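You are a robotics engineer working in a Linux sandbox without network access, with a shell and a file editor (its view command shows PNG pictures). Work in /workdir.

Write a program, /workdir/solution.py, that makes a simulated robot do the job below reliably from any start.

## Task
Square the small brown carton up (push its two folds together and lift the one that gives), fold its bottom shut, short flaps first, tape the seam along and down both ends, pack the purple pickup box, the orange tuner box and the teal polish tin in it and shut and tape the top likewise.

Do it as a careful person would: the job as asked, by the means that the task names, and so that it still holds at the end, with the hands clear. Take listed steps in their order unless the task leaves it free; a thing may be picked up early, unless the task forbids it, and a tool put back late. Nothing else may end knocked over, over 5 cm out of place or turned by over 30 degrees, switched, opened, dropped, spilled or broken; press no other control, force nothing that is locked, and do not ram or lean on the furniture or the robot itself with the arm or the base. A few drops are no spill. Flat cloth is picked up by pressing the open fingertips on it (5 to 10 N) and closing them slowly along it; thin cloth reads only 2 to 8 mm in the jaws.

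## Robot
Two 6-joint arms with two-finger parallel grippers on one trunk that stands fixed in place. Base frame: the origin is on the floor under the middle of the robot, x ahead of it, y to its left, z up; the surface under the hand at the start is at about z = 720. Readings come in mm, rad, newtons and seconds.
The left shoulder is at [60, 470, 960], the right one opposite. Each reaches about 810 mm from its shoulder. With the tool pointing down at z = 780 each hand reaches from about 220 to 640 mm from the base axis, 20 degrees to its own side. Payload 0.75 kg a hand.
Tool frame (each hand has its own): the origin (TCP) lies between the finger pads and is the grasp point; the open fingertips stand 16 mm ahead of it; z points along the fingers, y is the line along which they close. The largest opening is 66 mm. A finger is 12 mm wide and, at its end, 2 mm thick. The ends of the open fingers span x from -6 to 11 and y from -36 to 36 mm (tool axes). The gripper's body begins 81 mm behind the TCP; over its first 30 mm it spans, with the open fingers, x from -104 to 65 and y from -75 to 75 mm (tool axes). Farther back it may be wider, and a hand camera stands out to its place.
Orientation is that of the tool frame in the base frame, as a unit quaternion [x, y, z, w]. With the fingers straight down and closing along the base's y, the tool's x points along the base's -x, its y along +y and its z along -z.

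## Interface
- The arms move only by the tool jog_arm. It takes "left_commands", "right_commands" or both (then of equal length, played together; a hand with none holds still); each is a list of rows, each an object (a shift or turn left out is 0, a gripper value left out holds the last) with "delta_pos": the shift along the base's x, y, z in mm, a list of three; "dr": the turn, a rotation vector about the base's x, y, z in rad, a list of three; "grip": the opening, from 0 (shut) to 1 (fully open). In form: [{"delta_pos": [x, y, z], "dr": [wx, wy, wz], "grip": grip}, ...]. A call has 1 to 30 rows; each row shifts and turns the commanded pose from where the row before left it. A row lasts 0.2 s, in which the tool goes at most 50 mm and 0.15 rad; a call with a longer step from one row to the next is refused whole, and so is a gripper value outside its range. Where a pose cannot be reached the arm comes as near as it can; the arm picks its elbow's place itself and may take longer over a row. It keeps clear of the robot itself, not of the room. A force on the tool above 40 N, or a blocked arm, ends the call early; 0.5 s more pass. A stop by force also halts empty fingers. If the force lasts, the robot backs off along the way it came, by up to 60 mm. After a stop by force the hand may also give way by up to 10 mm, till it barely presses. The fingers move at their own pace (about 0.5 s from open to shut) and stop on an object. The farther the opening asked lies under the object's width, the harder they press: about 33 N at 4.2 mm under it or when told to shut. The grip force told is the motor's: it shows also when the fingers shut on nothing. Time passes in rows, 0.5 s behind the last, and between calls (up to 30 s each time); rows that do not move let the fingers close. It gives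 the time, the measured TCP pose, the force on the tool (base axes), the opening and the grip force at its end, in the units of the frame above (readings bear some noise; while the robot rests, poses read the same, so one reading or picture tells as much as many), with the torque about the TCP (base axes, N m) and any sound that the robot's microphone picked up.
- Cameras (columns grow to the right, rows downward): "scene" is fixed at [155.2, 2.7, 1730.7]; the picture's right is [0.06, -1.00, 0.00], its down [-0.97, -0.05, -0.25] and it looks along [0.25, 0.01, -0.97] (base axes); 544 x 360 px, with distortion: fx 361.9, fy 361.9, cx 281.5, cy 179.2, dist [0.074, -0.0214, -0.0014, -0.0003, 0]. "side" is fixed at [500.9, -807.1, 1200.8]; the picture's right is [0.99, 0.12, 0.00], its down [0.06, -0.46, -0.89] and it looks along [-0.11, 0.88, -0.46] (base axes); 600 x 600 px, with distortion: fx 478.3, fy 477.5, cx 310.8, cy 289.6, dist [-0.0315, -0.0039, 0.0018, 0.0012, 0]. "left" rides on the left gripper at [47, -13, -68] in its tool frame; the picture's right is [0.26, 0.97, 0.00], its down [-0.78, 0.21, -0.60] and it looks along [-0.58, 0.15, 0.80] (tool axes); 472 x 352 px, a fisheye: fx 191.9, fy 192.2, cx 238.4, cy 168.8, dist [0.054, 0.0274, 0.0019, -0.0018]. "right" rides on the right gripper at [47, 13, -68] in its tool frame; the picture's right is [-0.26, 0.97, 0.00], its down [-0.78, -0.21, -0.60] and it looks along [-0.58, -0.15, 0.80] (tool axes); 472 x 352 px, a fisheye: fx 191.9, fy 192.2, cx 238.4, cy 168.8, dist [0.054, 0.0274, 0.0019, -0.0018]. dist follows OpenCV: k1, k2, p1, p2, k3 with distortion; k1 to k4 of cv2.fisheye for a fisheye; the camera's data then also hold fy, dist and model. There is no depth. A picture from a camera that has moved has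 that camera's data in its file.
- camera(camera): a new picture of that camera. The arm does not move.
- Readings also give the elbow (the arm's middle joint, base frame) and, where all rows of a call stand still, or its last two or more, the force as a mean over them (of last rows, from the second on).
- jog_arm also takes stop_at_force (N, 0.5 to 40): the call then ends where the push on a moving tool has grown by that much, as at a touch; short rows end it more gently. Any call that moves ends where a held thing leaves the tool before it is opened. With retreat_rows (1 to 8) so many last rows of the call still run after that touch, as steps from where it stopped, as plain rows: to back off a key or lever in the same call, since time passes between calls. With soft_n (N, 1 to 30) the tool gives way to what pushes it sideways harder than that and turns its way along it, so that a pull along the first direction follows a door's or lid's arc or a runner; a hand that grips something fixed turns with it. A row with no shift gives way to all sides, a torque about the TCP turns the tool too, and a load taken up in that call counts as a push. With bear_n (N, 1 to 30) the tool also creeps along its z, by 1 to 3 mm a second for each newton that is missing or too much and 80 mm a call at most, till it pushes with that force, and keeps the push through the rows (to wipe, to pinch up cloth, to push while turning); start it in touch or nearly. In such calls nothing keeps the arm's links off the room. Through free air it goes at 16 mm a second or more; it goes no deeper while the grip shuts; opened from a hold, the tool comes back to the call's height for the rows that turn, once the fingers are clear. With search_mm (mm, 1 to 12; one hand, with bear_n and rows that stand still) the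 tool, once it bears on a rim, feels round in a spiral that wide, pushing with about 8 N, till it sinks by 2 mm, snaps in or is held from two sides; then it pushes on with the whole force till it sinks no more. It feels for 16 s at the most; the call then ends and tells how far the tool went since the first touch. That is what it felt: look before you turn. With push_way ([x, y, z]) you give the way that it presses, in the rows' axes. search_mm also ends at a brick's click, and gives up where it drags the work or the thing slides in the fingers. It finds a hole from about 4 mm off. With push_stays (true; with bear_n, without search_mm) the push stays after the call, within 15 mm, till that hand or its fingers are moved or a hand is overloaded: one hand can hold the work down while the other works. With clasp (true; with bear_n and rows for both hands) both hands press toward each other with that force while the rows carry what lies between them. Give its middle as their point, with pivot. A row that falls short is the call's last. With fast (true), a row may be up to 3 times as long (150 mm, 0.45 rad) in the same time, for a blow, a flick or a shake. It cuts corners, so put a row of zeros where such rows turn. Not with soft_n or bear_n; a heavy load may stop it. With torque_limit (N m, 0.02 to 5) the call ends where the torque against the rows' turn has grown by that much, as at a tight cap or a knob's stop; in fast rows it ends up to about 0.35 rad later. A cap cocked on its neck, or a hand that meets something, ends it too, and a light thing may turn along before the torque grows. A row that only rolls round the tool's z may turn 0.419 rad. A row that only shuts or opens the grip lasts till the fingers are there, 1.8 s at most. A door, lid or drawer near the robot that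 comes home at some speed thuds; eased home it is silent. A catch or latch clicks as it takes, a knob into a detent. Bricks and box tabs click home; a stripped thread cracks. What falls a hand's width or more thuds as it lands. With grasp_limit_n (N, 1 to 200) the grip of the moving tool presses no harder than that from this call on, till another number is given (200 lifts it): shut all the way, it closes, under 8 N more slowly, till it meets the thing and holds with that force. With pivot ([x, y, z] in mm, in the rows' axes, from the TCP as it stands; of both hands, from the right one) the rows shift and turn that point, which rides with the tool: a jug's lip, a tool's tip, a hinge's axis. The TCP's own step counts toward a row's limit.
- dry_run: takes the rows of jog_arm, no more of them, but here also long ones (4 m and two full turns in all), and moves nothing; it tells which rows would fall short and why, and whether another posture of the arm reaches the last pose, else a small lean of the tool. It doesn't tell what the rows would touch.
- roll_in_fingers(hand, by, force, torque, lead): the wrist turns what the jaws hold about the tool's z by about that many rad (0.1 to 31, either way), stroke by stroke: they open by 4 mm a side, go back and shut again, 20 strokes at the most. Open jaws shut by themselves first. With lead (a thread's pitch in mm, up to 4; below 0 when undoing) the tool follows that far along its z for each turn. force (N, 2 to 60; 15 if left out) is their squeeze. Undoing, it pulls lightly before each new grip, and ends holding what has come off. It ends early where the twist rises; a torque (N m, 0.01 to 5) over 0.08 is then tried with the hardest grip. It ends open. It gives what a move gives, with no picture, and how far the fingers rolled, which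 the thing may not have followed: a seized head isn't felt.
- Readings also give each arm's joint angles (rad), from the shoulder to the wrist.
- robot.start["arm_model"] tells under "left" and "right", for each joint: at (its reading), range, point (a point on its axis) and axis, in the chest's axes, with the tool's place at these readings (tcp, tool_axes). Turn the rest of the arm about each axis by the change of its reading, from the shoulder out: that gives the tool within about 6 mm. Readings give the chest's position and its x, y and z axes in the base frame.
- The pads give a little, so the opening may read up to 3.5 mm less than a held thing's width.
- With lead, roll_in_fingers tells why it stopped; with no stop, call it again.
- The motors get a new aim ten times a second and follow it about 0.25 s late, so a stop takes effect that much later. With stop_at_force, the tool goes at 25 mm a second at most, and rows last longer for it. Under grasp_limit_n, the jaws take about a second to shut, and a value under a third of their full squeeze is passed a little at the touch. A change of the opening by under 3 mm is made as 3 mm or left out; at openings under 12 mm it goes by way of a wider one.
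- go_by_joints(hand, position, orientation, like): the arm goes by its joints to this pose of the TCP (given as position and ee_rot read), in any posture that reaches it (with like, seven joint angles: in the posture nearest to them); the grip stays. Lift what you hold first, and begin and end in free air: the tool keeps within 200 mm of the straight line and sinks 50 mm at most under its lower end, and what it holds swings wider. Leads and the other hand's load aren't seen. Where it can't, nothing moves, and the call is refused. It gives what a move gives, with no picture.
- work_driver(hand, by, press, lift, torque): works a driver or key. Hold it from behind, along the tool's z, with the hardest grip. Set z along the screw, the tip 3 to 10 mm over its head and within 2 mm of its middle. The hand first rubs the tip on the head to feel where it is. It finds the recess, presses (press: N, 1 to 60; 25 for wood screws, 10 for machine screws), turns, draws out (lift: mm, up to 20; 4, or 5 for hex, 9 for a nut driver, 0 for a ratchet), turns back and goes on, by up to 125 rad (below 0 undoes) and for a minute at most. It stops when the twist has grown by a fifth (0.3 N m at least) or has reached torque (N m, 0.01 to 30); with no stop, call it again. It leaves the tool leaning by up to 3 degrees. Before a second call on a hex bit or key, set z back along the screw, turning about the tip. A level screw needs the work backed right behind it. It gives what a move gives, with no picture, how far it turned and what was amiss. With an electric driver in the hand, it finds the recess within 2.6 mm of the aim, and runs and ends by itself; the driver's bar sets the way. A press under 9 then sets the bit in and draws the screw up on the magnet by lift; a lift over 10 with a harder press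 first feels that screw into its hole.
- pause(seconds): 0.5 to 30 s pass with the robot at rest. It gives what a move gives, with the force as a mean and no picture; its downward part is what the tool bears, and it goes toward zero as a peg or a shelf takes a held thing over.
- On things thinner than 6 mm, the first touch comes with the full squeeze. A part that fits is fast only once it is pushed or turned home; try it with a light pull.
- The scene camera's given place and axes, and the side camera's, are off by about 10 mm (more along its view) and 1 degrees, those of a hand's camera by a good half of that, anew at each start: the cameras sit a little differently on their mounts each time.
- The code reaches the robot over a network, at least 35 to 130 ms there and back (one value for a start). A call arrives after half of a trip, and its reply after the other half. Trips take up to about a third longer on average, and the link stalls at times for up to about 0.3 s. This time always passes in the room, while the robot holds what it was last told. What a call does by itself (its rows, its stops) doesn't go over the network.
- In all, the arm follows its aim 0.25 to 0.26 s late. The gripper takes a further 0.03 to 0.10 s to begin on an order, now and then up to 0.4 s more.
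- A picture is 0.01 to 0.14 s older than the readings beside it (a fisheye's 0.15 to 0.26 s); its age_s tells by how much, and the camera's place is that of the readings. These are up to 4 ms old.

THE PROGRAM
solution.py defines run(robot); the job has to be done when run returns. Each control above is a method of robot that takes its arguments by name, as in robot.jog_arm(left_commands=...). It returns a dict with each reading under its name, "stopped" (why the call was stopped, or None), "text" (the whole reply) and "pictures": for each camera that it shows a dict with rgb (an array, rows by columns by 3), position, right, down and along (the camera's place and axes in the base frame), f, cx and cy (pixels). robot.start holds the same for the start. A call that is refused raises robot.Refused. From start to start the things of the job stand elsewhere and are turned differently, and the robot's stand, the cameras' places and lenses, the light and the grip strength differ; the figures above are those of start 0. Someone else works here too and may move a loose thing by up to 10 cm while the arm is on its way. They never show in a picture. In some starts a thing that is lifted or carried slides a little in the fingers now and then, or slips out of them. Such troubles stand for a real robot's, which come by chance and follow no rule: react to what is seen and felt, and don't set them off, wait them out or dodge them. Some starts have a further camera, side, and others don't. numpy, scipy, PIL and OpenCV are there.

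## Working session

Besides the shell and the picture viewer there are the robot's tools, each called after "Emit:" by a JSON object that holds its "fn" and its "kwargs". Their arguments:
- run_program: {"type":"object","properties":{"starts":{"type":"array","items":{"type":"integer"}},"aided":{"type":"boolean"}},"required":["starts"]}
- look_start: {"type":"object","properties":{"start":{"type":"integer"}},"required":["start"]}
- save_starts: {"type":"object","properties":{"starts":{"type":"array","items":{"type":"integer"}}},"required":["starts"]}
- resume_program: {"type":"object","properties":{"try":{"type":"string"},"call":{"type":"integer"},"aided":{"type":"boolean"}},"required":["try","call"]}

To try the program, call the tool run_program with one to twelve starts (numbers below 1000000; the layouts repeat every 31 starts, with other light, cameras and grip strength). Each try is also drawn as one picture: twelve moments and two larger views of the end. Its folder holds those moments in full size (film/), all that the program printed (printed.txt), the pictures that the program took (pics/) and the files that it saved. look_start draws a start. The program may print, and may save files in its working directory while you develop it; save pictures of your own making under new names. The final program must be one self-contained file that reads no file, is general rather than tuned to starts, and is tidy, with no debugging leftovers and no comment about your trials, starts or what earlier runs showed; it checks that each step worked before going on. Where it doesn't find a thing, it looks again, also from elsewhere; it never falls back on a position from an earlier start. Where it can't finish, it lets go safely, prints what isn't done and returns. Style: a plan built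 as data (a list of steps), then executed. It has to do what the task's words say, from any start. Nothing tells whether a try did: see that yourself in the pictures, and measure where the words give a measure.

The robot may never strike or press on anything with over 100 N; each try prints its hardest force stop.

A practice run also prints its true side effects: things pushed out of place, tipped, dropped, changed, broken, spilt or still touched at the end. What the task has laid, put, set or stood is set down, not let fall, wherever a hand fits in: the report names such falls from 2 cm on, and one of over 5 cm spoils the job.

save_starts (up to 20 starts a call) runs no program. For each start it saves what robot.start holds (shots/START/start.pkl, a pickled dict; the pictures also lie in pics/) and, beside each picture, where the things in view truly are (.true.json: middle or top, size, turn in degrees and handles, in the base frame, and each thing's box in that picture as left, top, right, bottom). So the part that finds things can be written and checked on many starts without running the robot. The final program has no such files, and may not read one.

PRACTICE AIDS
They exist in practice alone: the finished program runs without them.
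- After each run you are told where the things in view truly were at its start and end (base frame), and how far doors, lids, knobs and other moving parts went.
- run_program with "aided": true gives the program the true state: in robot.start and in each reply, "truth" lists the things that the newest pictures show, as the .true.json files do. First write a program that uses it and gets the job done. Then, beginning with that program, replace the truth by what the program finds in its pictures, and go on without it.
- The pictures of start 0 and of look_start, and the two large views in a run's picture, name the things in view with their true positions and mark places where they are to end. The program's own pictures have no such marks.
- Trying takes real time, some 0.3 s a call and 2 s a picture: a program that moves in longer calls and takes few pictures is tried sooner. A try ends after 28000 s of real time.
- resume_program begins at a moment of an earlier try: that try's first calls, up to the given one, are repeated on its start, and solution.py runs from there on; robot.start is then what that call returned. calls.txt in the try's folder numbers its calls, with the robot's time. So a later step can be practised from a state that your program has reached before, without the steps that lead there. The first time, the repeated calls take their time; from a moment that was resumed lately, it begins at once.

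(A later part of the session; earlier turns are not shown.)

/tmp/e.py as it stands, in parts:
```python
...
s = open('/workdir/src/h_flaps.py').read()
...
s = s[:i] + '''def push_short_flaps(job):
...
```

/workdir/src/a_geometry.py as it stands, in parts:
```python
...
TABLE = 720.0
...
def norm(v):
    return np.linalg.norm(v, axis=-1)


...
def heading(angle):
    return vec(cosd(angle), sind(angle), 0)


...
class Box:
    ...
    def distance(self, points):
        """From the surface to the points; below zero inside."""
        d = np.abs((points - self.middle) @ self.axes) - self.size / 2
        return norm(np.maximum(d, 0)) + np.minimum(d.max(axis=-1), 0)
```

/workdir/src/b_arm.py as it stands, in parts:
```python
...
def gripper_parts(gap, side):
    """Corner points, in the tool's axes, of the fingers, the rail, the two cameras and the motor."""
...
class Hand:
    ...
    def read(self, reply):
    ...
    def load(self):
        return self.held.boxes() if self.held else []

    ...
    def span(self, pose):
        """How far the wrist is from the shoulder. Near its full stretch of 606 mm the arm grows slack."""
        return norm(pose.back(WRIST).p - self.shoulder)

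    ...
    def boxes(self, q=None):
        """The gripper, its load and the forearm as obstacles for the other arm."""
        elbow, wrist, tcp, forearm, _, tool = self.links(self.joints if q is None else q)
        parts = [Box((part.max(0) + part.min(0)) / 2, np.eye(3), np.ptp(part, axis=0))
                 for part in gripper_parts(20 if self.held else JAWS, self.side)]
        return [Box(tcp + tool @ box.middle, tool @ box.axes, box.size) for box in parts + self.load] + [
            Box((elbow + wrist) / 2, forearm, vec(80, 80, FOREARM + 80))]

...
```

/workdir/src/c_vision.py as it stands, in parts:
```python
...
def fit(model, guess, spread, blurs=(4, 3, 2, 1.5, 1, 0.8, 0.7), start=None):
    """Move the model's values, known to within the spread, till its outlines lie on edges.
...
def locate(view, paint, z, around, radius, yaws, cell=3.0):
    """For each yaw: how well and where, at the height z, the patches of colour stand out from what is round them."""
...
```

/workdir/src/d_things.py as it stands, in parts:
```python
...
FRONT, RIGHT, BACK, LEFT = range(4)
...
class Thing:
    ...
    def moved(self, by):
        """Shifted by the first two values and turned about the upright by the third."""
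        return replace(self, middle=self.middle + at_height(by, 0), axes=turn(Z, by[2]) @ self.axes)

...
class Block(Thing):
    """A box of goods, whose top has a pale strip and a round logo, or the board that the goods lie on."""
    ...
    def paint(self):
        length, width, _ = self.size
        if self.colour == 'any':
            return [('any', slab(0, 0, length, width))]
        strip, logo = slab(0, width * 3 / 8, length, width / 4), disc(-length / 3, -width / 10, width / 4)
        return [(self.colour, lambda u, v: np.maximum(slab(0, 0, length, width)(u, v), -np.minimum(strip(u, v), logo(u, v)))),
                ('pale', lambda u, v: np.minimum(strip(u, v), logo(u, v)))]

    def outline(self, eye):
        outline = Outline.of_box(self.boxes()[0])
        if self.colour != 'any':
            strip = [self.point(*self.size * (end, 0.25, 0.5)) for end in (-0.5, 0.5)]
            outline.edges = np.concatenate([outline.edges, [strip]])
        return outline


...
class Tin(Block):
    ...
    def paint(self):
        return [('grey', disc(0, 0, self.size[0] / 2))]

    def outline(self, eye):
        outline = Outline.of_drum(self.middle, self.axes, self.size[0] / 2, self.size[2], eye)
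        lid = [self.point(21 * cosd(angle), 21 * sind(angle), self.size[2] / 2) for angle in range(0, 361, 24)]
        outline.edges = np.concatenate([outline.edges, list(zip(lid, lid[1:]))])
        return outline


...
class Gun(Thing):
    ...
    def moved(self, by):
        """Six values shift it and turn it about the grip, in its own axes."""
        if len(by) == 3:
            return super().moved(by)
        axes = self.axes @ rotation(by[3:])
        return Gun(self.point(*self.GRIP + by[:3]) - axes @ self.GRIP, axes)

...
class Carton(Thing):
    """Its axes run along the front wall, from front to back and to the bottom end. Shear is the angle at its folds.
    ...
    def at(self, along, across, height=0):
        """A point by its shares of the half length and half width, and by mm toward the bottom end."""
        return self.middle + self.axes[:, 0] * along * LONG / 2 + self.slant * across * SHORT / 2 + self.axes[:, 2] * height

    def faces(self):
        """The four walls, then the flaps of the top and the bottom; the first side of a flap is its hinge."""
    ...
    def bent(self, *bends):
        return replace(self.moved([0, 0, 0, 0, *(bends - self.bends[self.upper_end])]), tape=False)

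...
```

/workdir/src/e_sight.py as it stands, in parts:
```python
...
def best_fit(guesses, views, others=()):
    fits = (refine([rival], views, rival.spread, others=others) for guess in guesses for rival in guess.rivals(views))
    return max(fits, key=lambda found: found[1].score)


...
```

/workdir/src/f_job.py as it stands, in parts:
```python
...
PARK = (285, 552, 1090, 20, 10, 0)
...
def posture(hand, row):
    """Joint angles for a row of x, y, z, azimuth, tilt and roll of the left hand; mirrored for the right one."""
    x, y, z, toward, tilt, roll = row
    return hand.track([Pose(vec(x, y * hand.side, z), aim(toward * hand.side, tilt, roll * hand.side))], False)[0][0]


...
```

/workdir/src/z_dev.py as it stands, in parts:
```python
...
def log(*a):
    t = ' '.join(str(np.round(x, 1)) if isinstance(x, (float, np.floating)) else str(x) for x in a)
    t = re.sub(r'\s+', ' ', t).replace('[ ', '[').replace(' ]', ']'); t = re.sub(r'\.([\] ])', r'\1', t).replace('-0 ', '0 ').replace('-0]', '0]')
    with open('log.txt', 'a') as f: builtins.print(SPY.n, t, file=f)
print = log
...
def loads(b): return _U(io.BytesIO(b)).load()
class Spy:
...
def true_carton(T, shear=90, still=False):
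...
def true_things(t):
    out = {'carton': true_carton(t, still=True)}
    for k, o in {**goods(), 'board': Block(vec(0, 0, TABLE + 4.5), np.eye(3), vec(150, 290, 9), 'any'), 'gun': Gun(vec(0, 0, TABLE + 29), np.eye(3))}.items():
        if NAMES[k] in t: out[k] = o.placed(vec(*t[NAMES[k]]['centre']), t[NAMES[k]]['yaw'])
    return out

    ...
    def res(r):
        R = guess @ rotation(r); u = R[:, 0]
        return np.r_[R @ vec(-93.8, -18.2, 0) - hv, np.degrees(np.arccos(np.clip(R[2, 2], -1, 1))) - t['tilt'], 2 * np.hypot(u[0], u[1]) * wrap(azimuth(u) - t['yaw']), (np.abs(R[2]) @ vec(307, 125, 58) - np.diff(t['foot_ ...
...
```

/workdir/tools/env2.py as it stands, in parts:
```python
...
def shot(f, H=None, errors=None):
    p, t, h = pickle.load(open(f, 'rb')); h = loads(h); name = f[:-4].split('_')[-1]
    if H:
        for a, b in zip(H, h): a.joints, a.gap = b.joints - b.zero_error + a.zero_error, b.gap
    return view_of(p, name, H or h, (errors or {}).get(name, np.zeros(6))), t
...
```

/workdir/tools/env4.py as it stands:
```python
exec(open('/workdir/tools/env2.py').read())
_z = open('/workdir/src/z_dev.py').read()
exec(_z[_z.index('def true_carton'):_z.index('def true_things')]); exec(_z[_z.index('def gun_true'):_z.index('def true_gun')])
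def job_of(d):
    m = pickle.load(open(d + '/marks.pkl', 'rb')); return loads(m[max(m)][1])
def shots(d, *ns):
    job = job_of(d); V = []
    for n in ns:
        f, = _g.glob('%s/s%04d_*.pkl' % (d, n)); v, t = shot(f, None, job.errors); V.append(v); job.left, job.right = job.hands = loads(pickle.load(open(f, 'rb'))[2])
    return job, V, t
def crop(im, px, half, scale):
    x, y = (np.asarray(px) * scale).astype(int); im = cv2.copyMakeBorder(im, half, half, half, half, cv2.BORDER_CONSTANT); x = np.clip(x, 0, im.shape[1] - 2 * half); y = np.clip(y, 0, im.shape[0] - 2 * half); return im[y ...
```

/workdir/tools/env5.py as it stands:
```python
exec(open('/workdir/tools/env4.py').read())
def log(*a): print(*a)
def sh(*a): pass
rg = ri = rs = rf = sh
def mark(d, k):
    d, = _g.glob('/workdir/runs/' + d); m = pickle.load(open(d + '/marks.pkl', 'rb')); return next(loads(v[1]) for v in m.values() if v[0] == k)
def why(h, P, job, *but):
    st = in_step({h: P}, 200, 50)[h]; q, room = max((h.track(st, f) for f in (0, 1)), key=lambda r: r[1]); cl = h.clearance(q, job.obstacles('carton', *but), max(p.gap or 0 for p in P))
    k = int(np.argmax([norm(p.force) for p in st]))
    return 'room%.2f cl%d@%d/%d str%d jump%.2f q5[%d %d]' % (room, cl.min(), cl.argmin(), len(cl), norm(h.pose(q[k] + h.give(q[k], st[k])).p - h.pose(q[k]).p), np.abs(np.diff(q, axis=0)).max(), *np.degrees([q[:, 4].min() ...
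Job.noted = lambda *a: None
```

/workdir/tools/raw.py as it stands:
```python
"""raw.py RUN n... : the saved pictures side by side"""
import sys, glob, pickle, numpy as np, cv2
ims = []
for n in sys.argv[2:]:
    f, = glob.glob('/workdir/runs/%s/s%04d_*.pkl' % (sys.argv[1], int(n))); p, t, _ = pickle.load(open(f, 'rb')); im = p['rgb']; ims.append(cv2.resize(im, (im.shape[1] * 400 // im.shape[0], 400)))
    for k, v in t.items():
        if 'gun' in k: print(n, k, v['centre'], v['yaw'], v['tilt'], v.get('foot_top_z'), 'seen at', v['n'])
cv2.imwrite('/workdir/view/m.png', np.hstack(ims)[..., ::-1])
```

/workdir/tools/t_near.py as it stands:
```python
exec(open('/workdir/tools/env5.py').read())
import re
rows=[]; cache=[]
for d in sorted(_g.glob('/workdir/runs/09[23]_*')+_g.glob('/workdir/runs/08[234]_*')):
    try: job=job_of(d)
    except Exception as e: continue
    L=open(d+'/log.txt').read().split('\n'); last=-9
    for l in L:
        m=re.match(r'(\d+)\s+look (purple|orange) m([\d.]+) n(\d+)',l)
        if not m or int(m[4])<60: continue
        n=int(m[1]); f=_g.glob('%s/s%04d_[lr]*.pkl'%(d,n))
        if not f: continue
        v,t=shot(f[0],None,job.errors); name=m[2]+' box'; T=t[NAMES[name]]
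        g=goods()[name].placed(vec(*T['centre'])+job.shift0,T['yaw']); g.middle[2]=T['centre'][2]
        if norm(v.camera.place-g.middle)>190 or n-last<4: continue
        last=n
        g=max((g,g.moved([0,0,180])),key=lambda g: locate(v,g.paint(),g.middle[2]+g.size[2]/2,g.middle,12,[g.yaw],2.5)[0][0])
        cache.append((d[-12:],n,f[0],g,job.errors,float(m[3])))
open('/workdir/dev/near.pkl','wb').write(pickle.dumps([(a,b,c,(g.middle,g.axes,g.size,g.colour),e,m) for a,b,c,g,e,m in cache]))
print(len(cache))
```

View /workdir/view/m.png

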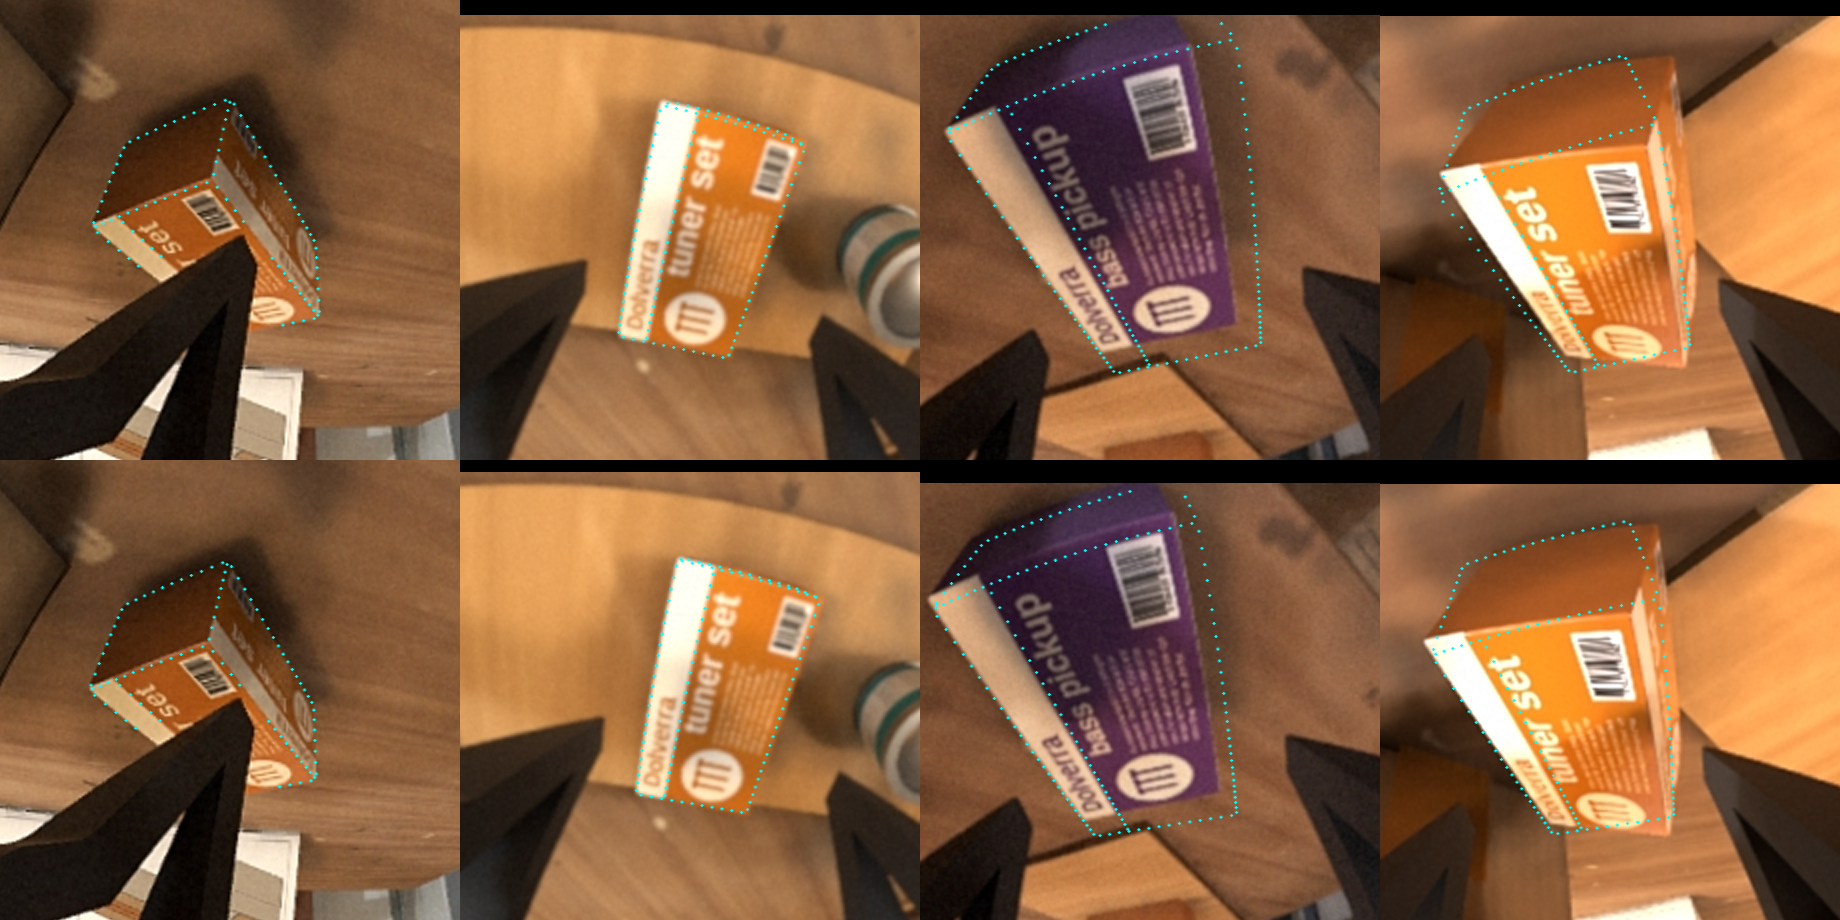

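```bash
cd /workdir; cat > tools/t_near2.py <<'E'
exec(open('/workdir/tools/env5.py').read())
def close(thing, view, xs, zs, blurs=(4, 3, 2, 1.5, 1, 0.8, 0.7)):
    def model(by):
        camera = view.camera.moved(np.r_[Z * by[3], 0, 0, 0])
        return [(view, camera, thing.moved(by[:3]).outline(camera.place))]
    r = max((fit(model, np.zeros(4), (8, 8, 3, 6), blurs, (x, y, 0, z)) for x, y, z in product(xs, xs, zs)), key=lambda r: r.score)
    return thing.moved(r.values[:3]), r
C=pickle.load(open('/workdir/dev/near.pkl','rb')); R=[]
rng=np.random.default_rng(1)
for d,n,f,g,e,m in C[int(sys.argv[1])::2]:
    v,t=shot(f,None,e); g=Block(*g); out=[]
    for xs,zs in ((np.arange(-10,11,5),(-5,2,9)),(np.arange(-12,13,6),(-4,3,10)),(np.arange(-12,13,4),(-8,-3,2,7,12))):
        t0=time.time(); o,r=close(g,v,xs,zs); out.append((r.match,norm(o.middle-g.middle),r.values[3],o.middle,time.time()-t0))
    a=rng.uniform(0,360); far=g.moved([*heading(a)[:2]*rng.uniform(25,90),rng.uniform(-20,20)]); o,r=close(far,v,np.arange(-10,11,5),(-5,2,9))
    col=lambda o: locate(v,o.paint(),o.middle[2]+o.size[2]/2,o.middle,0,[o.yaw],2.5)[0][0]
    R.append([x[0] for x in out]+[norm(x[3]-out[-1][3]) for x in out]+[out[0][4]])
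    if max(x[0] for x in out)-min(x[0] for x in out)>0.08 or out[-1][0]<0.55 or out[-1][1]>9 or r.match>0.33 or 'start120' in d: print(d,n,v.name,m,*['%.2f/%.0f/%.0f'%x[:3] for x in out],'far %.2f n%d s%.0f d%.0f'%(r.match,r.count,r.score,norm(o.middle-g.middle)))
print(np.mean(R,0).round(3).tolist(),len(R), (np.array(R)[:,3:6]>3).sum(0))
E
(timeout 560 python3 tools/t_near2.py 0 > /tmp/a0 &  timeout 560 python3 tools/t_near2.py 1 > /tmp/a1; wait); cat /tmp/a0 /tmp/a1
```

```text
/082_start39 530 left 0.72 0.72/3/0 0.72/3/1 0.71/3/0 far 0.40 n45 s7 d79
/082_start39 589 left 0.51 0.51/4/-11 0.43/5/-0 0.54/5/-11 far 0.31 n53 s-6 d35
/082_start40 520 left 0.83 0.84/3/-0 0.84/3/-0 0.84/3/-0 far 0.38 n79 s-3 d45
/082_start40 583 left 0.7 0.62/4/-0 0.62/4/-0 0.64/4/-0 far 0.35 n80 s-4 d63
/082_start45 563 right 0.53 0.45/3/3 0.45/2/3 0.50/3/3 far 0.29 n80 s-15 d59
/082_start49 636 left 0.76 0.79/2/2 0.77/2/2 0.81/2/3 far 0.47 n60 s15 d22
/082_start52 511 left 0.67 0.67/0/-0 0.68/0/-0 0.67/0/0 far 0.35 n79 s-3 d49
/083_start58 506 left 0.74 0.69/7/2 0.70/7/2 0.70/7/2 far 0.41 n77 s7 d15
/083_start59 463 left 0.9 0.95/2/0 0.95/2/0 0.95/2/-0 far 0.48 n45 s8 d68
/083_start61 502 left 0.78 0.90/6/0 0.89/6/0 0.90/6/0 far 0.56 n84 s28 d27
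/083_start62 867 right 0.36 0.76/3/2 0.67/2/2 0.76/3/2 far 0.21 n59 s-23 d88
/083_start62 947 right 0.34 0.54/3/3 0.53/11/9 0.53/3/3 far 0.28 n69 s-11 d71
/083_start66 571 right 0.62 0.57/2/3 0.57/2/3 0.59/2/3 far 0.33 n70 s-6 d38
/084_start67 571 right 0.78 0.72/4/3 0.71/4/3 0.74/4/2 far 0.35 n98 s-2 d44
/084_start68 526 right 0.39 0.82/4/5 0.82/4/5 0.82/4/5 far 0.44 n103 s12 d38
/084_start71 482 left 0.82 0.80/3/0 0.80/3/0 0.81/3/-0 far 0.36 n70 s3 d58
/084_start71 554 left 0.65 0.50/3/-0 0.49/4/-0 0.52/3/-0 far 0.24 n72 s-15 d53
/084_start72 549 left 0.69 0.70/2/2 0.67/1/2 0.71/2/2 far 0.40 n74 s4 d27
/084_start74 594 left 0.76 0.79/3/2 0.79/3/2 0.80/3/2 far 0.41 n62 s6 d53
/084_start74 663 left 0.7 0.67/3/1 0.68/3/1 0.65/3/1 far 0.44 n60 s14 d71
/084_start75 520 left 0.7 0.67/2/1 0.67/2/0 0.68/2/1 far 0.37 n55 s3 d44
/084_start77 529 right 0.53 0.83/2/3 0.83/2/3 0.82/2/3 far 0.35 n103 s1 d36
092_start100 566 left 0.8 0.84/3/5 0.86/3/5 0.85/3/5 far 0.41 n58 s7 d39
092_start117 527 left 0.7 0.73/3/1 0.72/3/1 0.73/3/1 far 0.35 n60 s-2 d49
/092_start67 515 left 0.8 0.80/5/1 0.80/5/1 0.79/5/1 far 0.37 n94 s4 d28
/092_start67 718 left 0.69 0.67/4/0 0.66/4/0 0.67/4/0 far 0.43 n35 s7 d71
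/092_start71 797 left 0.79 0.78/3/0 0.77/3/0 0.79/3/0 far 0.36 n62 s1 d45
/092_start71 862 left 0.81 0.80/3/-0 0.80/3/-0 0.80/3/-0 far 0.46 n77 s15 d43
/092_start71 933 left 0.68 0.53/3/0 0.51/3/0 0.53/3/1 far 0.25 n53 s-12 d75
/092_start73 453 left 0.71 0.79/3/1 0.77/3/1 0.79/3/1 far 0.38 n56 s4 d82
/092_start99 474 left 0.65 0.85/5/2 0.86/5/2 0.85/5/2 far 0.33 n72 s-5 d42
093_start113 457 left 0.74 0.80/1/1 0.79/1/1 0.81/1/1 far 0.45 n54 s12 d83
093_start113 529 left 0.75 0.74/2/4 0.74/2/4 0.75/2/3 far 0.36 n47 s-0 d90
093_start116 472 left 0.7 0.67/3/0 0.68/3/0 0.68/2/-0 far 0.40 n66 s4 d40
093_start116 538 right 0.82 0.84/0/1 0.84/1/1 0.84/0/1 far 0.35 n60 s-2 d59
093_start120 496 right 0.23 0.64/7/11 0.69/7/11 0.78/8/10 far 0.31 n95 s-9 d24
093_start120 546 right 0.25 0.67/7/11 0.66/7/11 0.75/8/11 far 0.26 n74 s-13 d71
/093_start93 445 left 0.88 0.93/1/2 0.93/1/2 0.93/1/2 far 0.35 n73 s-1 d48
/093_start93 515 left 0.72 0.75/1/4 0.74/1/4 0.77/1/3 far 0.33 n82 s-6 d41
/093_start94 463 left 0.71 0.70/2/0 0.69/2/0 0.69/2/0 far 0.36 n35 s2 d72
/093_start94 533 left 0.53 0.53/3/2 0.55/3/2 0.55/2/1 far 0.29 n79 s-10 d41
/093_start96 564 right 0.42 0.45/7/7 0.46/7/7 0.42/8/7 far 0.29 n76 s-14 d38
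[0.722, 0.717, 0.729, 0.146, 0.301, 0.0, 0.825] 98 [0 1 0]
/082_start40 608 right 0.71 0.63/4/4 0.63/3/3 0.64/3/4 far 0.37 n68 s-5 d70
/082_start44 631 right 0.53 0.48/2/2 0.48/2/2 0.48/2/2 far 0.28 n62 s-5 d28
/082_start45 479 right 0.7 0.69/2/1 0.69/2/1 0.70/2/1 far 0.34 n65 s-3 d40
/082_start49 602 right 0.81 0.84/0/3 0.83/0/3 0.83/0/3 far 0.34 n68 s-9 d29
/082_start49 663 right 0.71 0.66/1/2 0.65/1/2 0.66/1/2 far 0.39 n53 s5 d39
/082_start52 478 right 0.75 0.82/4/1 0.80/4/1 0.81/4/1 far 0.41 n41 s5 d71
/082_start52 536 right 0.64 0.66/4/3 0.67/4/3 0.68/4/3 far 0.37 n75 s-10 d70
/083_start51 469 right 0.78 0.77/1/2 0.75/1/2 0.79/1/2 far 0.39 n63 s-0 d51
/083_start55 502 right 0.77 0.72/3/1 0.76/3/1 0.77/3/1 far 0.35 n90 s-3 d45
/083_start58 469 right 0.78 0.76/4/3 0.68/12/3 0.81/3/3 far 0.25 n82 s-22 d81
/083_start58 531 right 0.69 0.66/3/3 0.66/3/3 0.67/3/3 far 0.37 n85 s0 d22
/083_start61 527 right 0.85 0.78/4/1 0.75/7/1 0.81/4/1 far 0.41 n93 s10 d25
/083_start61 592 right 0.17 0.70/4/0 0.69/4/0 0.69/4/0 far 0.39 n45 s3 d55
/083_start62 921 left 0.67 0.68/2/4 0.67/2/4 0.69/1/4 far 0.38 n42 s-4 d100
/084_start68 496 left 0.76 0.81/5/3 0.83/5/3 0.83/5/3 far 0.50 n74 s19 d51
/084_start68 566 left 0.64 0.70/3/4 0.68/3/4 0.71/3/4 far 0.39 n76 s3 d43
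/084_start70 452 left 0.69 0.70/4/1 0.68/4/1 0.70/4/1 far 0.35 n60 s-5 d64
/084_start70 523 left 0.46 0.53/10/5 0.53/10/5 0.43/4/1 far 0.33 n74 s-14 d58
/084_start72 580 right 0.66 0.67/2/2 0.66/2/2 0.67/2/2 far 0.34 n77 s-6 d25
/084_start74 624 right 0.66 0.68/2/3 0.69/2/3 0.69/2/3 far 0.44 n64 s7 d71
/084_start74 692 right 0.57 0.53/3/3 0.52/2/3 0.53/3/3 far 0.21 n35 s-14 d92
/084_start75 481 right 0.73 0.83/3/1 0.67/13/1 0.83/3/1 far 0.28 n93 s-17 d49
/084_start76 591 right 0.63 0.55/2/2 0.54/1/2 0.54/1/2 far 0.29 n59 s-10 d71
/084_start77 560 right 0.52 0.81/2/3 0.82/2/3 0.82/2/3 far 0.36 n91 s2 d38
092_start100 534 left 0.83 0.85/3/5 0.85/3/5 0.86/3/5 far 0.39 n74 s7 d39
092_start105 637 right 0.74 0.76/3/3 0.75/3/3 0.76/3/3 far 0.36 n95 s-4 d66
092_start117 556 right 0.52 0.50/2/2 0.53/2/2 0.55/2/2 far 0.27 n98 s-17 d47
/092_start67 547 right 0.78 0.69/4/3 0.70/4/3 0.71/4/3 far 0.34 n75 s-2 d42
/092_start67 685 left 0.66 0.63/5/1 0.65/5/1 0.64/5/1 far 0.35 n69 s-2 d68
/092_start67 748 right 0.47 0.48/9/-1 0.47/10/-5 0.52/9/-3 far 0.30 n54 s-8 d75
/092_start71 830 left 0.82 0.78/3/-0 0.79/3/-0 0.79/3/-0 far 0.38 n60 s3 d39
/092_start71 892 right 0.78 0.77/3/4 0.78/3/4 0.77/3/4 far 0.52 n84 s21 d26
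/092_start97 518 right 0.78 0.83/2/3 0.83/2/3 0.83/2/3 far 0.34 n58 s-3 d87
093_start115 487 right 0.73 0.72/2/1 0.71/2/1 0.72/2/1 far 0.35 n71 s-9 d53
093_start118 609 left 0.61 0.59/5/2 0.53/3/1 0.68/4/2 far 0.41 n81 s9 d45
093_start120 465 left 0.81 0.84/3/2 0.84/3/2 0.84/3/2 far 0.27 n52 s-12 d51
093_start120 521 right 0.25 0.67/7/11 0.68/7/11 0.75/7/11 far 0.30 n96 s-7 d27
093_start120 572 right 0.28 0.61/10/11 0.67/7/11 0.75/8/10 far 0.28 n74 s-9 d71
/093_start93 475 right 0.46 0.67/2/3 0.66/2/3 0.67/2/3 far 0.38 n66 s1 d66
/093_start94 492 right 0.76 0.76/2/1 0.76/2/1 0.76/2/1 far 0.34 n79 s-5 d56
/093_start95 632 right 0.63 0.51/2/4 0.51/2/4 0.51/2/4 far 0.15 n91 s-40 d82
[0.698, 0.694, 0.707, 0.46, 0.759, 0.0, 0.852] 97 [3 7 0]
```

```bash
cd /workdir; cat > tools/t_near4.py <<'E'
exec(open('/workdir/tools/env5.py').read())
def close(thing, view, xs=np.arange(-10,11,5), zs=(-5,2,9), blurs=(4, 3, 2, 1.5, 1, 0.8, 0.7)):
    def model(by):
        camera = view.camera.moved(np.r_[Z * by[3], 0, 0, 0])
        return [(view, camera, thing.moved(by[:3]).outline(camera.place))]
    r = max((fit(model, np.zeros(4), (8, 8, 3, 6), blurs, (x, y, 0, z)) for x, y, z in product(xs, xs, zs)), key=lambda r: r.score)
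    return thing.moved(r.values[:3]), r
C=pickle.load(open('/workdir/dev/near.pkl','rb')); R=[]
rng=np.random.default_rng(1)
for d,n,f,g,e,m in C[int(sys.argv[1])::2]:
    v,t=shot(f,None,e); g=Block(*g)
    o,r=close(g,v)
    a=rng.uniform(0,360); far=g.moved([*heading(a)[:2]*rng.uniform(25,90),rng.uniform(-20,20)]); o2,r2=close(far,v)
    def col(o,r):
        top=o.middle[2]+o.size[2]/2-r.values[3]
        return locate(v,o.paint(),top,o.middle,0,[o.yaw],2.5)[0][0], locate(v,o.paint()[:1],top,o.middle,0,[o.yaw],2.5)[0][0]
    R.append((r.match,*col(o,r),r2.match,*col(o2,r2),norm(o2.middle-g.middle),g.colour=='purple'))
pickle.dump(R,open('/tmp/r%s.pkl'%sys.argv[1],'wb'))
E
(timeout 560 python3 tools/t_near4.py 0 > /tmp/a0 &  timeout 560 python3 tools/t_near4.py 1 > /tmp/a1; wait); cat /tmp/a0 /tmp/a1; python3 -c "
import pickle,numpy as np
np.set_printoptions(precision=2,suppress=True,linewidth=200)
R=np.array(pickle.load(open('/tmp/r0.pkl','rb'))+pickle.load(open('/tmp/r1.pkl','rb')))
for p in (1,0):
  S=R[R[:,7]==p]
  for k in (0,1,2): print(p,k,'true',np.sort(S[:,k])[:8],np.median(S[:,k]).round(2),'false',np.sort(S[:,3+k])[-8:])
  print('sum',np.sort(S[:,0]+S[:,1])[:8],np.sort(S[:,3]+S[:,4])[-8:], S[np.argsort(S[:,3]+S[:,4])[-8:],6])
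"
```

```text
1 0 true [0.58 0.61 0.61 0.62 0.63 0.63 0.64 0.65] 0.78 false [0.44 0.44 0.45 0.46 0.48 0.5  0.52 0.56]
1 1 true [0.45 0.47 0.47 0.5  0.51 0.52 0.53 0.54] 0.63 false [0.16 0.17 0.17 0.18 0.19 0.21 0.24 0.35]
1 2 true [0.41 0.47 0.51 0.52 0.55 0.56 0.59 0.6 ] 0.75 false [0.22 0.22 0.22 0.25 0.25 0.26 0.29 0.56]
sum [1.12 1.15 1.18 1.19 1.19 1.19 1.2  1.21] [0.48 0.51 0.52 0.53 0.54 0.59 0.8  0.87] [37.68 41.89 48.14 41.85 34.94 24.86 26.92 26.46]
0 0 true [0.45 0.45 0.48 0.48 0.5  0.5  0.5  0.51] 0.66 false [0.39 0.39 0.4  0.41 0.41 0.43 0.44 0.47]
0 1 true [0.01 0.05 0.15 0.2  0.22 0.23 0.29 0.33] 0.56 false [0.18 0.2  0.21 0.23 0.24 0.25 0.29 0.35]
0 2 true [0.01 0.03 0.07 0.1  0.13 0.27 0.33 0.34] 0.61 false [0.25 0.26 0.27 0.27 0.3  0.33 0.4  0.42]
sum [0.54 0.7  0.77 0.84 0.88 0.88 0.91 0.93] [0.51 0.53 0.54 0.56 0.57 0.58 0.6  0.72] [22.29 28.62 37.86 43.47 24.87 15.08 20.06 21.63]
```

```bash
cd /workdir; sed -e 's/(purple|orange)/(tin)/; s/int(m\[4\])<60/int(m[4])<25/; s/name=m\[2\]+. box./name="tin"/; s/near.pkl/near_tin.pkl/; /g=max((g,g.moved/d' tools/t_near.py > tools/t_near_tin.py; python3 tools/t_near_tin.py
sed -e 's/near.pkl/near_tin.pkl/; s/g=Block(\*g)/g=Tin(*g)/; s/^    R.append((r.match,\*col(o,r),r2.match,\*col(o2,r2),norm(o2.middle-g.middle),g.colour==.purple.))/    (o3,),r3=best_fit([g],[v]); R.append((r.match,*col(o,r),r2.match,*col(o2,r2),norm(o2.middle-g.middle),norm(o.middle-g.middle),r.values[3],r3.match,norm(o3.middle-g.middle),m))/' tools/t_near4.py > tools/t_near5.py
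(timeout 500 python3 tools/t_near5.py 0 > /tmp/a0 &  timeout 500 python3 tools/t_near5.py 1 > /tmp/a1; wait); cat /tmp/a0 /tmp/a1; python3 -c "
import pickle,numpy as np
np.set_printoptions(precision=2,suppress=True,linewidth=200)
S=np.array(pickle.load(open('/tmp/r0.pkl','rb'))+pickle.load(open('/tmp/r1.pkl','rb')))
for k in (0,1): print(k,'true',np.sort(S[:,k])[:8],np.median(S[:,k]).round(2),'false',np.sort(S[:,3+k])[-8:])
print('sum',np.sort(S[:,0]+S[:,1])[:8],np.sort(S[:,3]+S[:,4])[-8:], S[np.argsort(S[:,3]+S[:,4])[-8:],6])
print('err new',np.sort(S[:,7])[-12:],np.median(S[:,7]),'old',np.sort(S[:,10])[-12:],np.median(S[:,10]),'dz',np.percentile(S[:,8],[0,10,50,90,100]),np.median(S[:,9]))
"
```

```text
93
0 true [0.41 0.49 0.5  0.51 0.52 0.52 0.53 0.54] 0.62 false [0.28 0.29 0.29 0.29 0.31 0.32 0.41 0.41]
1 true [0.28 0.62 0.65 0.66 0.68 0.68 0.69 0.69] 0.75 false [0.19 0.25 0.25 0.28 0.29 0.47 0.53 0.65]
sum [0.82 1.03 1.22 1.25 1.26 1.26 1.27 1.27] [0.39 0.4  0.44 0.58 0.59 0.72 0.72 1.06] [67.   28.9  25.43 32.68 19.21 21.45 26.5  13.74]
err new [3.9  3.91 3.93 3.98 5.08 6.69 6.75 7.26 7.36 7.44 7.59 9.82] 2.2945974883090177 old [ 3.05  3.15  3.15  3.55  3.75  6.5   9.91 10.06 10.73 11.34 12.14 14.4 ] 1.8108338218912468 dz [-3.54 -1.97  0.28  2.42  4.23] 0.5107628743896081
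```

```bash
cd /workdir; ls runs/093_start116 | grep -E "s07[1-5]"; python3 tools/raw.py 093_start116 731 732 733 734 2>&1 | tail -1; grep -E "^ *(72[89]|73[0-9]|74[0-3])\b" runs/093_start116/calls.txt | cut -c1-260; for d in runs/09[23]_*; do grep -A9 -E "== (4|12) " $d/log.txt | grep -A5 -E "^[0-9]+ +l e" | awk -v d=$d '/l e/{match($0,/f\[[^]]*\]/); a=substr($0,RSTART,RLENGTH); r=substr($0,RSTART+RLENGTH); match(r,/f\[[^]]*\]/); printf "%s%s ", a, substr(r,RSTART,RLENGTH)} END{print ""}' >/dev/null; done; grep -l "passed its limit" runs/0[6-9]*/log.txt | wc -l;  grep -h -E "^[0-9]+ [a-z ]+: .*passed its limit" runs/0[89]*/log.txt | cut -c1-90
```

```text
s0717_scene.pkl
s0718_left.pkl
s0719_right.pkl
s0732_scene.pkl
s0733_left.pkl
s0734_right.pkl
s0745_scene.pkl
s0750_scene.pkl
s0751_left.pkl
s0752_right.pkl
s0754_scene.pkl
s0755_left.pkl
s0756_right.pkl
ValueError: not enough values to unpack (expected 1, got 0)
728 1395.6 s jog_arm
729 1397.1 s jog_arm
730 1398.7 s jog_arm
731 1399.8 s pause
732 1399.9 s camera
733 1399.9 s camera
734 1400.0 s camera
735 1400.8 s jog_arm
736 1401.6 s jog_arm
737 1404.2 s jog_arm
738 1405.8 s jog_arm
739 1409.1 s go_by_joints
740 1409.9 s jog_arm
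741 1412.5 s jog_arm
742 1414.1 s jog_arm
743 1418.0 s go_by_joints
15
492 leave the gun where it was: stopped in row 8 (right hand): the force on the tool passe
438 tape the bottom: stopped in row 10 (right hand): the force on the tool passed its limi
451 letting go: stopped in row 8 (right hand): the force on the tool passed its limit at 4
458 letting go: stopped in row 1 (right hand): the force on the tool passed its limit at 4
464 letting go: stopped in row 1 (right hand): the force on the tool passed its limit at 4
307 tape the bottom: stopped in row 8 (right hand): the force on the tool passed its limit
709 pack the tin: stopped in row 1 (right hand): the force on the tool passed its limit at
678 fold the short top flaps: stopped in row 3 (right hand): the force on the tool passed 
639 pack the tin: stopped in row 3 (right hand): the force on the tool passed its limit at
787 fold the long top flaps: stopped in row 3 (left hand): the force on the tool passed it
821 fold the long top flaps: stopped in row 3 (left hand): the force on the tool passed it
855 fold the long top flaps: stopped in row 4 (left hand): the force on the tool passed it
376 tape the bottom: stopped in row 22 (right hand): the force on the tool passed its limi
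730 fold the long top flaps: stopped in row 2 (left hand): the force on the tool passed it
```

View /workdir/view/m.png

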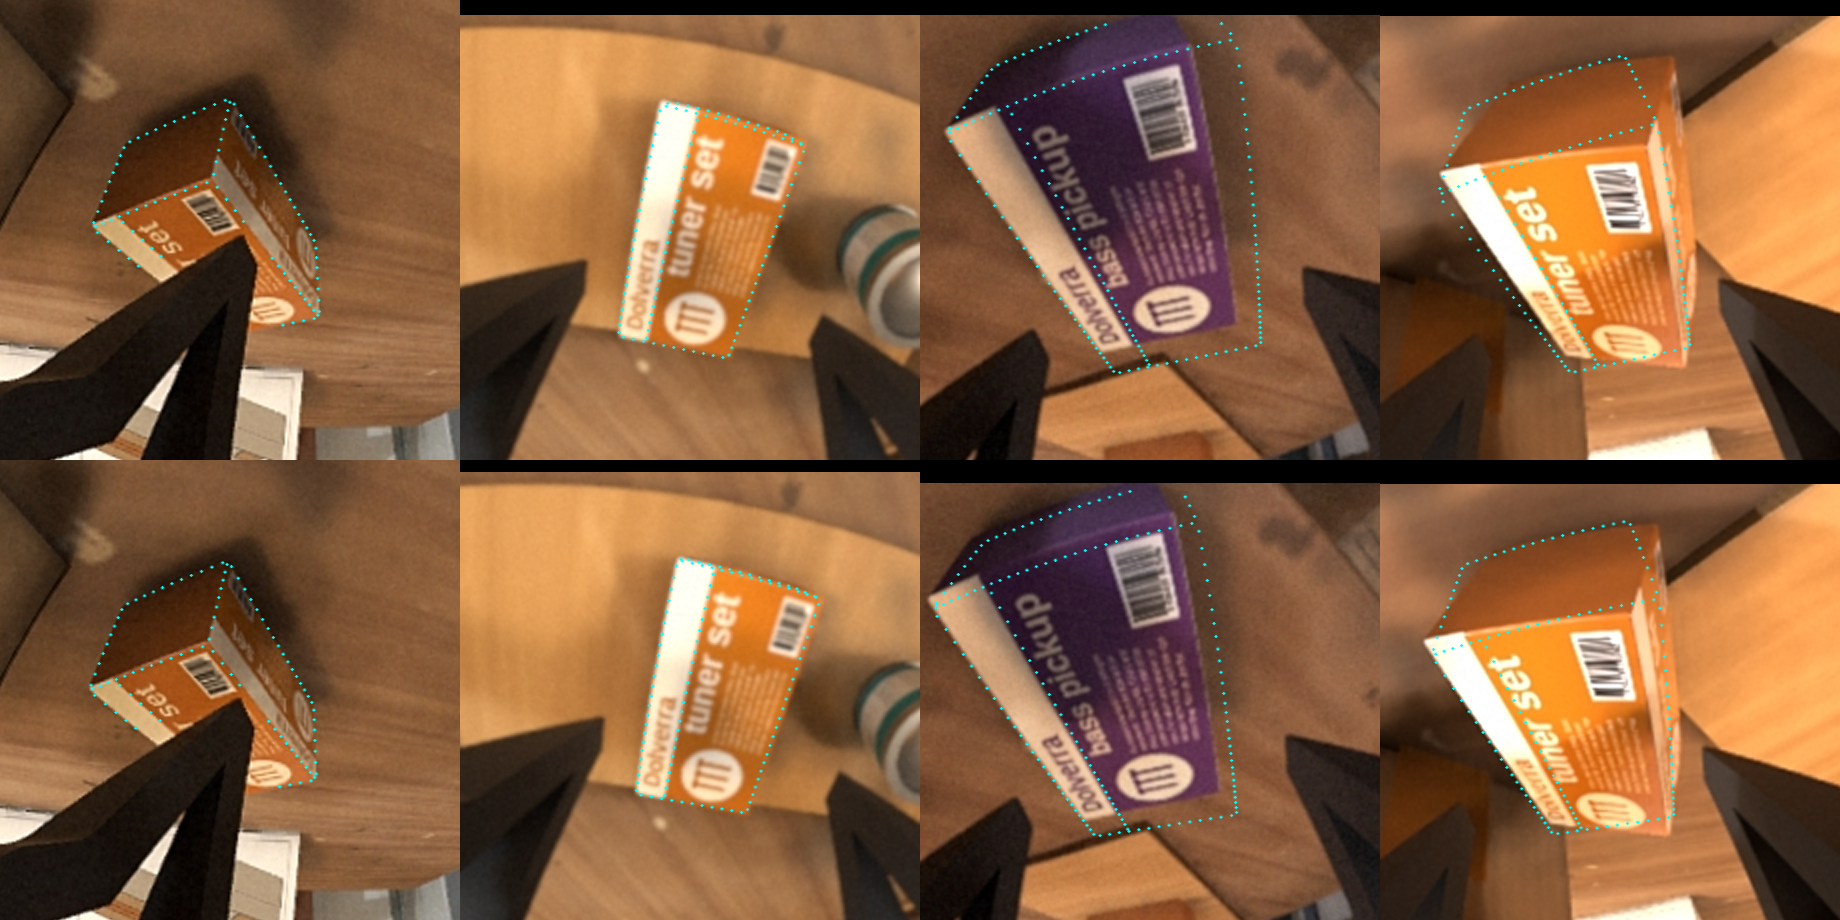

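```bash
cd /workdir; python3 tools/raw.py 093_start116 732 733 734 >/dev/null 2>&1; grep -l -E "^[0-9]+ fold the long top flaps: .*passed its limit" runs/0[89]*/log.txt; python3 - <<'E'
import re,glob,numpy as np
rows=[]
for f in sorted(glob.glob('/workdir/runs/09[23]_*/log.txt')+glob.glob('/workdir/runs/08[34]_*/log.txt')):
    L=open(f).read().split('\n')
    for i,l in enumerate(L):
        m=re.match(r'\d+ == (4|12) ',l)
        if not m: continue
        S=[x for x in L[i:i+14] if re.match(r'\d+\s+l e',x)][:7]; st=[x for x in L[i:i+3] if 'stances' in x]
        if len(S)<6: continue
        F=[[np.linalg.norm(list(map(float,g.split()))) for g in re.findall(r'f\[([^\]]*)\]',x)] for x in S]
        rows.append((f[14:26],m[1],np.array(F).round().astype(int),st[0].split('stances')[1] if st else ''))
for e in ('4','12'):
    A=np.array([r[2] for r in rows if r[1]==e and len(r[2])==7]); print(e,len(A)); print(np.median(A,0).T, np.percentile(A,90,axis=0).T.round(), A.max(0).T,sep='\n')
for r in rows:
    if r[2].max()>28: print(r[0],r[1],r[2][:,0],r[2][:,1],r[3])
E
```

```text
runs/083_start61/log.txt
runs/093_start116/log.txt
4 46
[[16.  15.  15.  21.  21.  21.  22. ]
 [15.5 15.  19.  18.  17.  15.  20. ]]
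[[18. 17. 23. 24. 23. 25. 24.]
 [19. 16. 21. 20. 19. 16. 23.]]
[[20 17 27 27 28 33 27]
 [20 17 21 21 21 18 28]]
12 30
[[17.5 17.5 25.  25.5 25.  24.  22. ]
 [15.  13.  19.  18.  16.  20.  20.5]]
[[19. 23. 28. 28. 28. 28. 25.]
 [17. 14. 20. 20. 19. 22. 25.]]
[[20 23 30 30 29 29 29]
 [20 15 20 20 20 23 29]]
083_start51/ 12 [17 12 22 23 28 29 14] [17 14 20 20 18 23 17]  (0, 60) (-8, 48)
084_start72/ 12 [17 20 29 27 25 24 21] [16 14 19 18 16 21 25]  (-8, 60) (-8, 48)
084_start74/ 12 [18 14 18 27 29 23 22] [14 12 18 19 20 21 20]  (0, 60) (-8, 48)
084_start75/ 12 [17 18 26 28 27 29 23] [17 15 19 19 18 20 21]  (-8, 60) (-8, 48)
084_start76/ 12 [18 15 26 27 24 21 29] [14 14 19 17 17 21 21]  (-8, 60) (-8, 48)
084_start78/ 12 [18 22 30 29 22 23 23] [15 14 19 17 15 17 25]  (-8, 60) (-8, 48)
092_start100 12 [17 21 27 30 22 23 22] [12 11 19 17 17 21 22]  (-8, 60) (-8, 48)
092_start105 12 [17 14 15 28 26 29 21] [13 12 18 17 16 18 21]  (0, 60) (-8, 48)
092_start117 12 [17 17 30 27 26 20 22] [12 13 20 20 17 20 21]  (-8, 60) (-8, 48)
092_start120 4 [19 17 24 23 28 33 25] [ 9 12 19 19 17 15 28]  (-8, 60) (-8, 48)
093_start120 4 [20 14 23 27 28 30 23] [ 6 12 18 18 17 16 27]  (-8, 60) (-8, 48)
093_start93/ 12 [20 13 24 24 29 25 21] [ 9  8 17 18 15 22 29]  (0, 60) (-8, 48)
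```

View /workdir/view/m.png

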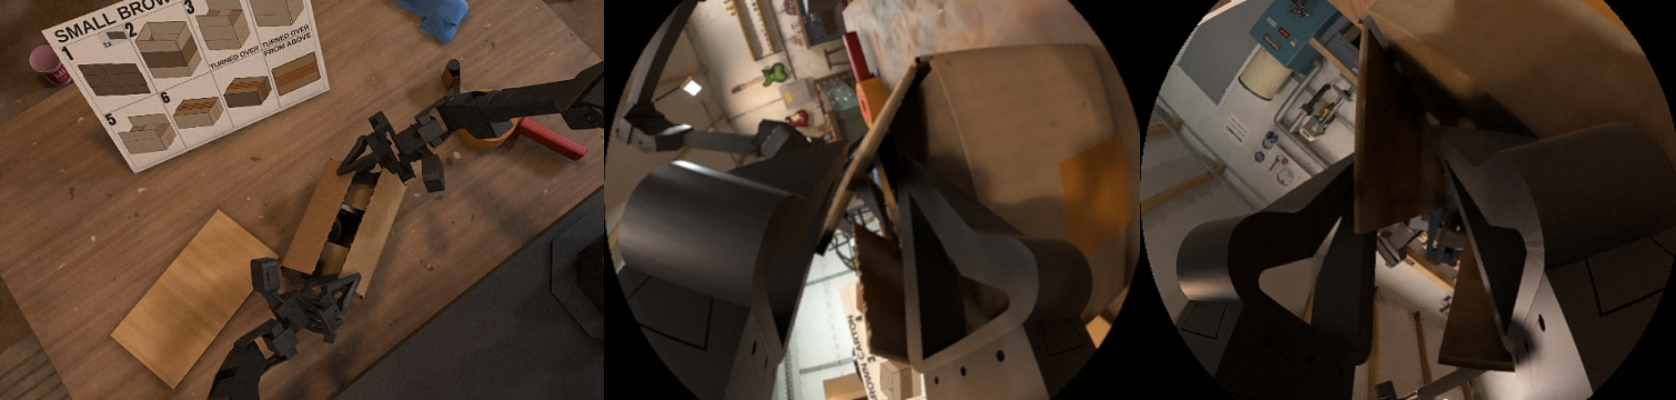

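```bash
cd /workdir; cat > tools/t_fk.py <<'E'
exec(open('/workdir/tools/env5.py').read())
for d,n in (('093_start116',733),):
    job,V,t=shots('/workdir/runs/'+d,n); h=job.left
    T=true_things(t); c=T['carton']; c.middle+=job.shift0; b=T['board']; b.middle+=job.shift0
    print(c.middle,c.yaw,c.bends,b.middle,b.yaw)
    for h in job.hands:
      for k,part in enumerate(gripper_parts(h.gap,h.side)):
        P=h.at.p+part@h.at.R.T; print(h.name,k,'low %.0f'%(P[:,2].min()-TABLE),'board %.0f'%b.boxes()[0].distance(P).min(),'carton %.0f'%min(x.distance(P).min() for x in c.boxes()))
      print(np.degrees(h.joints), h.span(h.at))
E
python3 tools/t_fk.py; awk '$1>=775 && $1<=790' runs/083_start61/log.txt | cut -c1-200
```

```text
[ 383.3 -165.6  772.4] -59.16942849915246 [[48.5 88.5 44.7 88.6]
 [90.  89.7 90.  89.7]] [452.5 109.7 724.5] -163.99999999983598
left 0 low 100 board 132 carton 2
left 1 low 131 board 180 carton -1
left 2 low 71 board 100 carton 18
left 3 low 160 board 161 carton 61
left 4 low 109 board 175 carton 39
left 5 low 118 board 146 carton 69
[ 58.2  47.1  91.1 -45.6 -40.5  92.1] 464.01966338025574
right 0 low 100 board 189 carton 1
right 1 low 131 board 200 carton 1
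right 2 low 70 board 272 carton 6
right 3 low 160 board 306 carton 58
right 4 low 87 board 250 carton 23
right 5 low 117 board 320 carton 56
[  9.4  35.5 116.3 -81.5 -68.6 -33.9] 369.71751819744196
775  stances (-8, 54) (0, 48)
780  look carton m0.42 n468 err [1 -3 -1] th-1 [1 61 2 74] C[372 -119 772] d-60 th87 T[-1 2 -1 -19]
785  l e[-2 4 -17] f[-3 8 13] r e[4 -23 -23] f[2 -5 0] C[368 -100 772] d-55 th87 T[-1 1 -1 120]
786  l e[-3 0 -6] f[-12 18 31] o62 r e[3 -23 -24] f[8 -5 -2] C[368 -100 772] d-55 th87 T[-1 1 -1 105]
787  ! stopped in row 3 (left hand): the force on the tool passed its limit at 40 N (the readings are from after the 
787 fold the long top flaps: stopped in row 3 (left hand): the force on the tool passed its limit at 40 N (the readings are from after the stop); the commanded pose is now the measured one
787 TROUBLE [('fold_long_flaps', 1812), ('follow', 1777), ('move', 353), ('send', 348)] [(546, 'purple pickup box'), (589, 'orange tuner box'), (728, 'teal polish tin'), (742, 'purple pickup box'), (7
```

```bash
cd /workdir; cat > tools/t_set.py <<'E'
exec(open('/workdir/tools/env5.py').read())
import re
out=[]
for d in sorted(_g.glob('/workdir/runs/09[023]_*')+_g.glob('/workdir/runs/08[234]_*')):
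    try: job=job_of(d)
    except Exception as e: continue
    if not hasattr(job,'shift0'): continue
    step=0; prev=-9; k=len(job.errors)
    for l in open(d+'/log.txt'):
        m=re.match(r'(\d+) == (\d+) ',l)
        if m: step=int(m[2])
        m=re.match(r'(\d+)\s+look carton m([\d.]+) n(\d+)',l)
        if not m: continue
        n=int(m[1]); fs=[_g.glob('%s/s%04d_s*.pkl'%(d,j)) for j in range(n-k+1,n+1)]
        if not all(fs): continue
        p,t,hs=pickle.load(open(fs[0][0],'rb')); hs=loads(hs)
        if any(np.abs(posture(h,PARK)-h.joints).max()>0.2 for h in hs): continue
        c=true_carton(t,still=True); c.middle=c.middle+job.shift0
        T=true_things(t); others={k:(o.middle+job.shift0,o.axes) for k,o in T.items() if k!='carton'}
        out.append(dict(d=d[14:],n=n,step=step,fs=[f[0] for f in fs],c=(c.middle,c.axes,c.shear,c.bends),errors=job.errors,second=n-prev==k,others=others)); prev=n
pickle.dump(out,open('/workdir/dev/looks.pkl','wb')); print(len(out),sum(o['second'] and o['step'] in (3,11) for o in out))
E
python3 tools/t_set.py
cat > tools/t_sf2.py <<'E'
exec(open('/workdir/tools/env5.py').read())
S=[o for o in pickle.load(open('/workdir/dev/looks.pkl','rb')) if o['second'] and o['step'] in (3,11)][int(sys.argv[1])::2]
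orig=Carton.outline
def weighted(k):
    def outline(self,eye):
        o=orig(self,eye); f=self.faces()[4+4*self.upper_end+np.array([RIGHT,LEFT]),2:]
        if self.bends[self.upper_end,[FRONT,BACK]].max()<42: o.edges=np.concatenate([o.edges]+[f]*k)
        return o
    return outline
R=[]
for o in S:
    V=[shot(f,None,o['errors'])[0] for f in o['fs']]; c=Carton(*o['c']); tb=c.bends[c.upper_end].copy(); res=[]
    for k in (0,1,2):
        Carton.outline=weighted(k)
        G=[c.moved([1,-1,0.5]).bent(tb[0],r,tb[2],l) for r,l in product((-35,0,28,58),repeat=2)]
        (f,),r=best_fit(G,V); res.append((f.bends[f.upper_end]-tb)[[1,3]])
    R.append(res)
    if np.abs(res).max()>15: print(o['d'],o['n'],len(V),tb.round(),*[x.round() for x in res])
print(len(R),(np.abs(np.array(R)).max(2)>15).sum(0))
E
(timeout 500 python3 tools/t_sf2.py 0 > /tmp/a0 &  timeout 500 python3 tools/t_sf2.py 1 > /tmp/a1; wait); cat /tmp/a0 /tmp/a1
```

```text
1744 226
```

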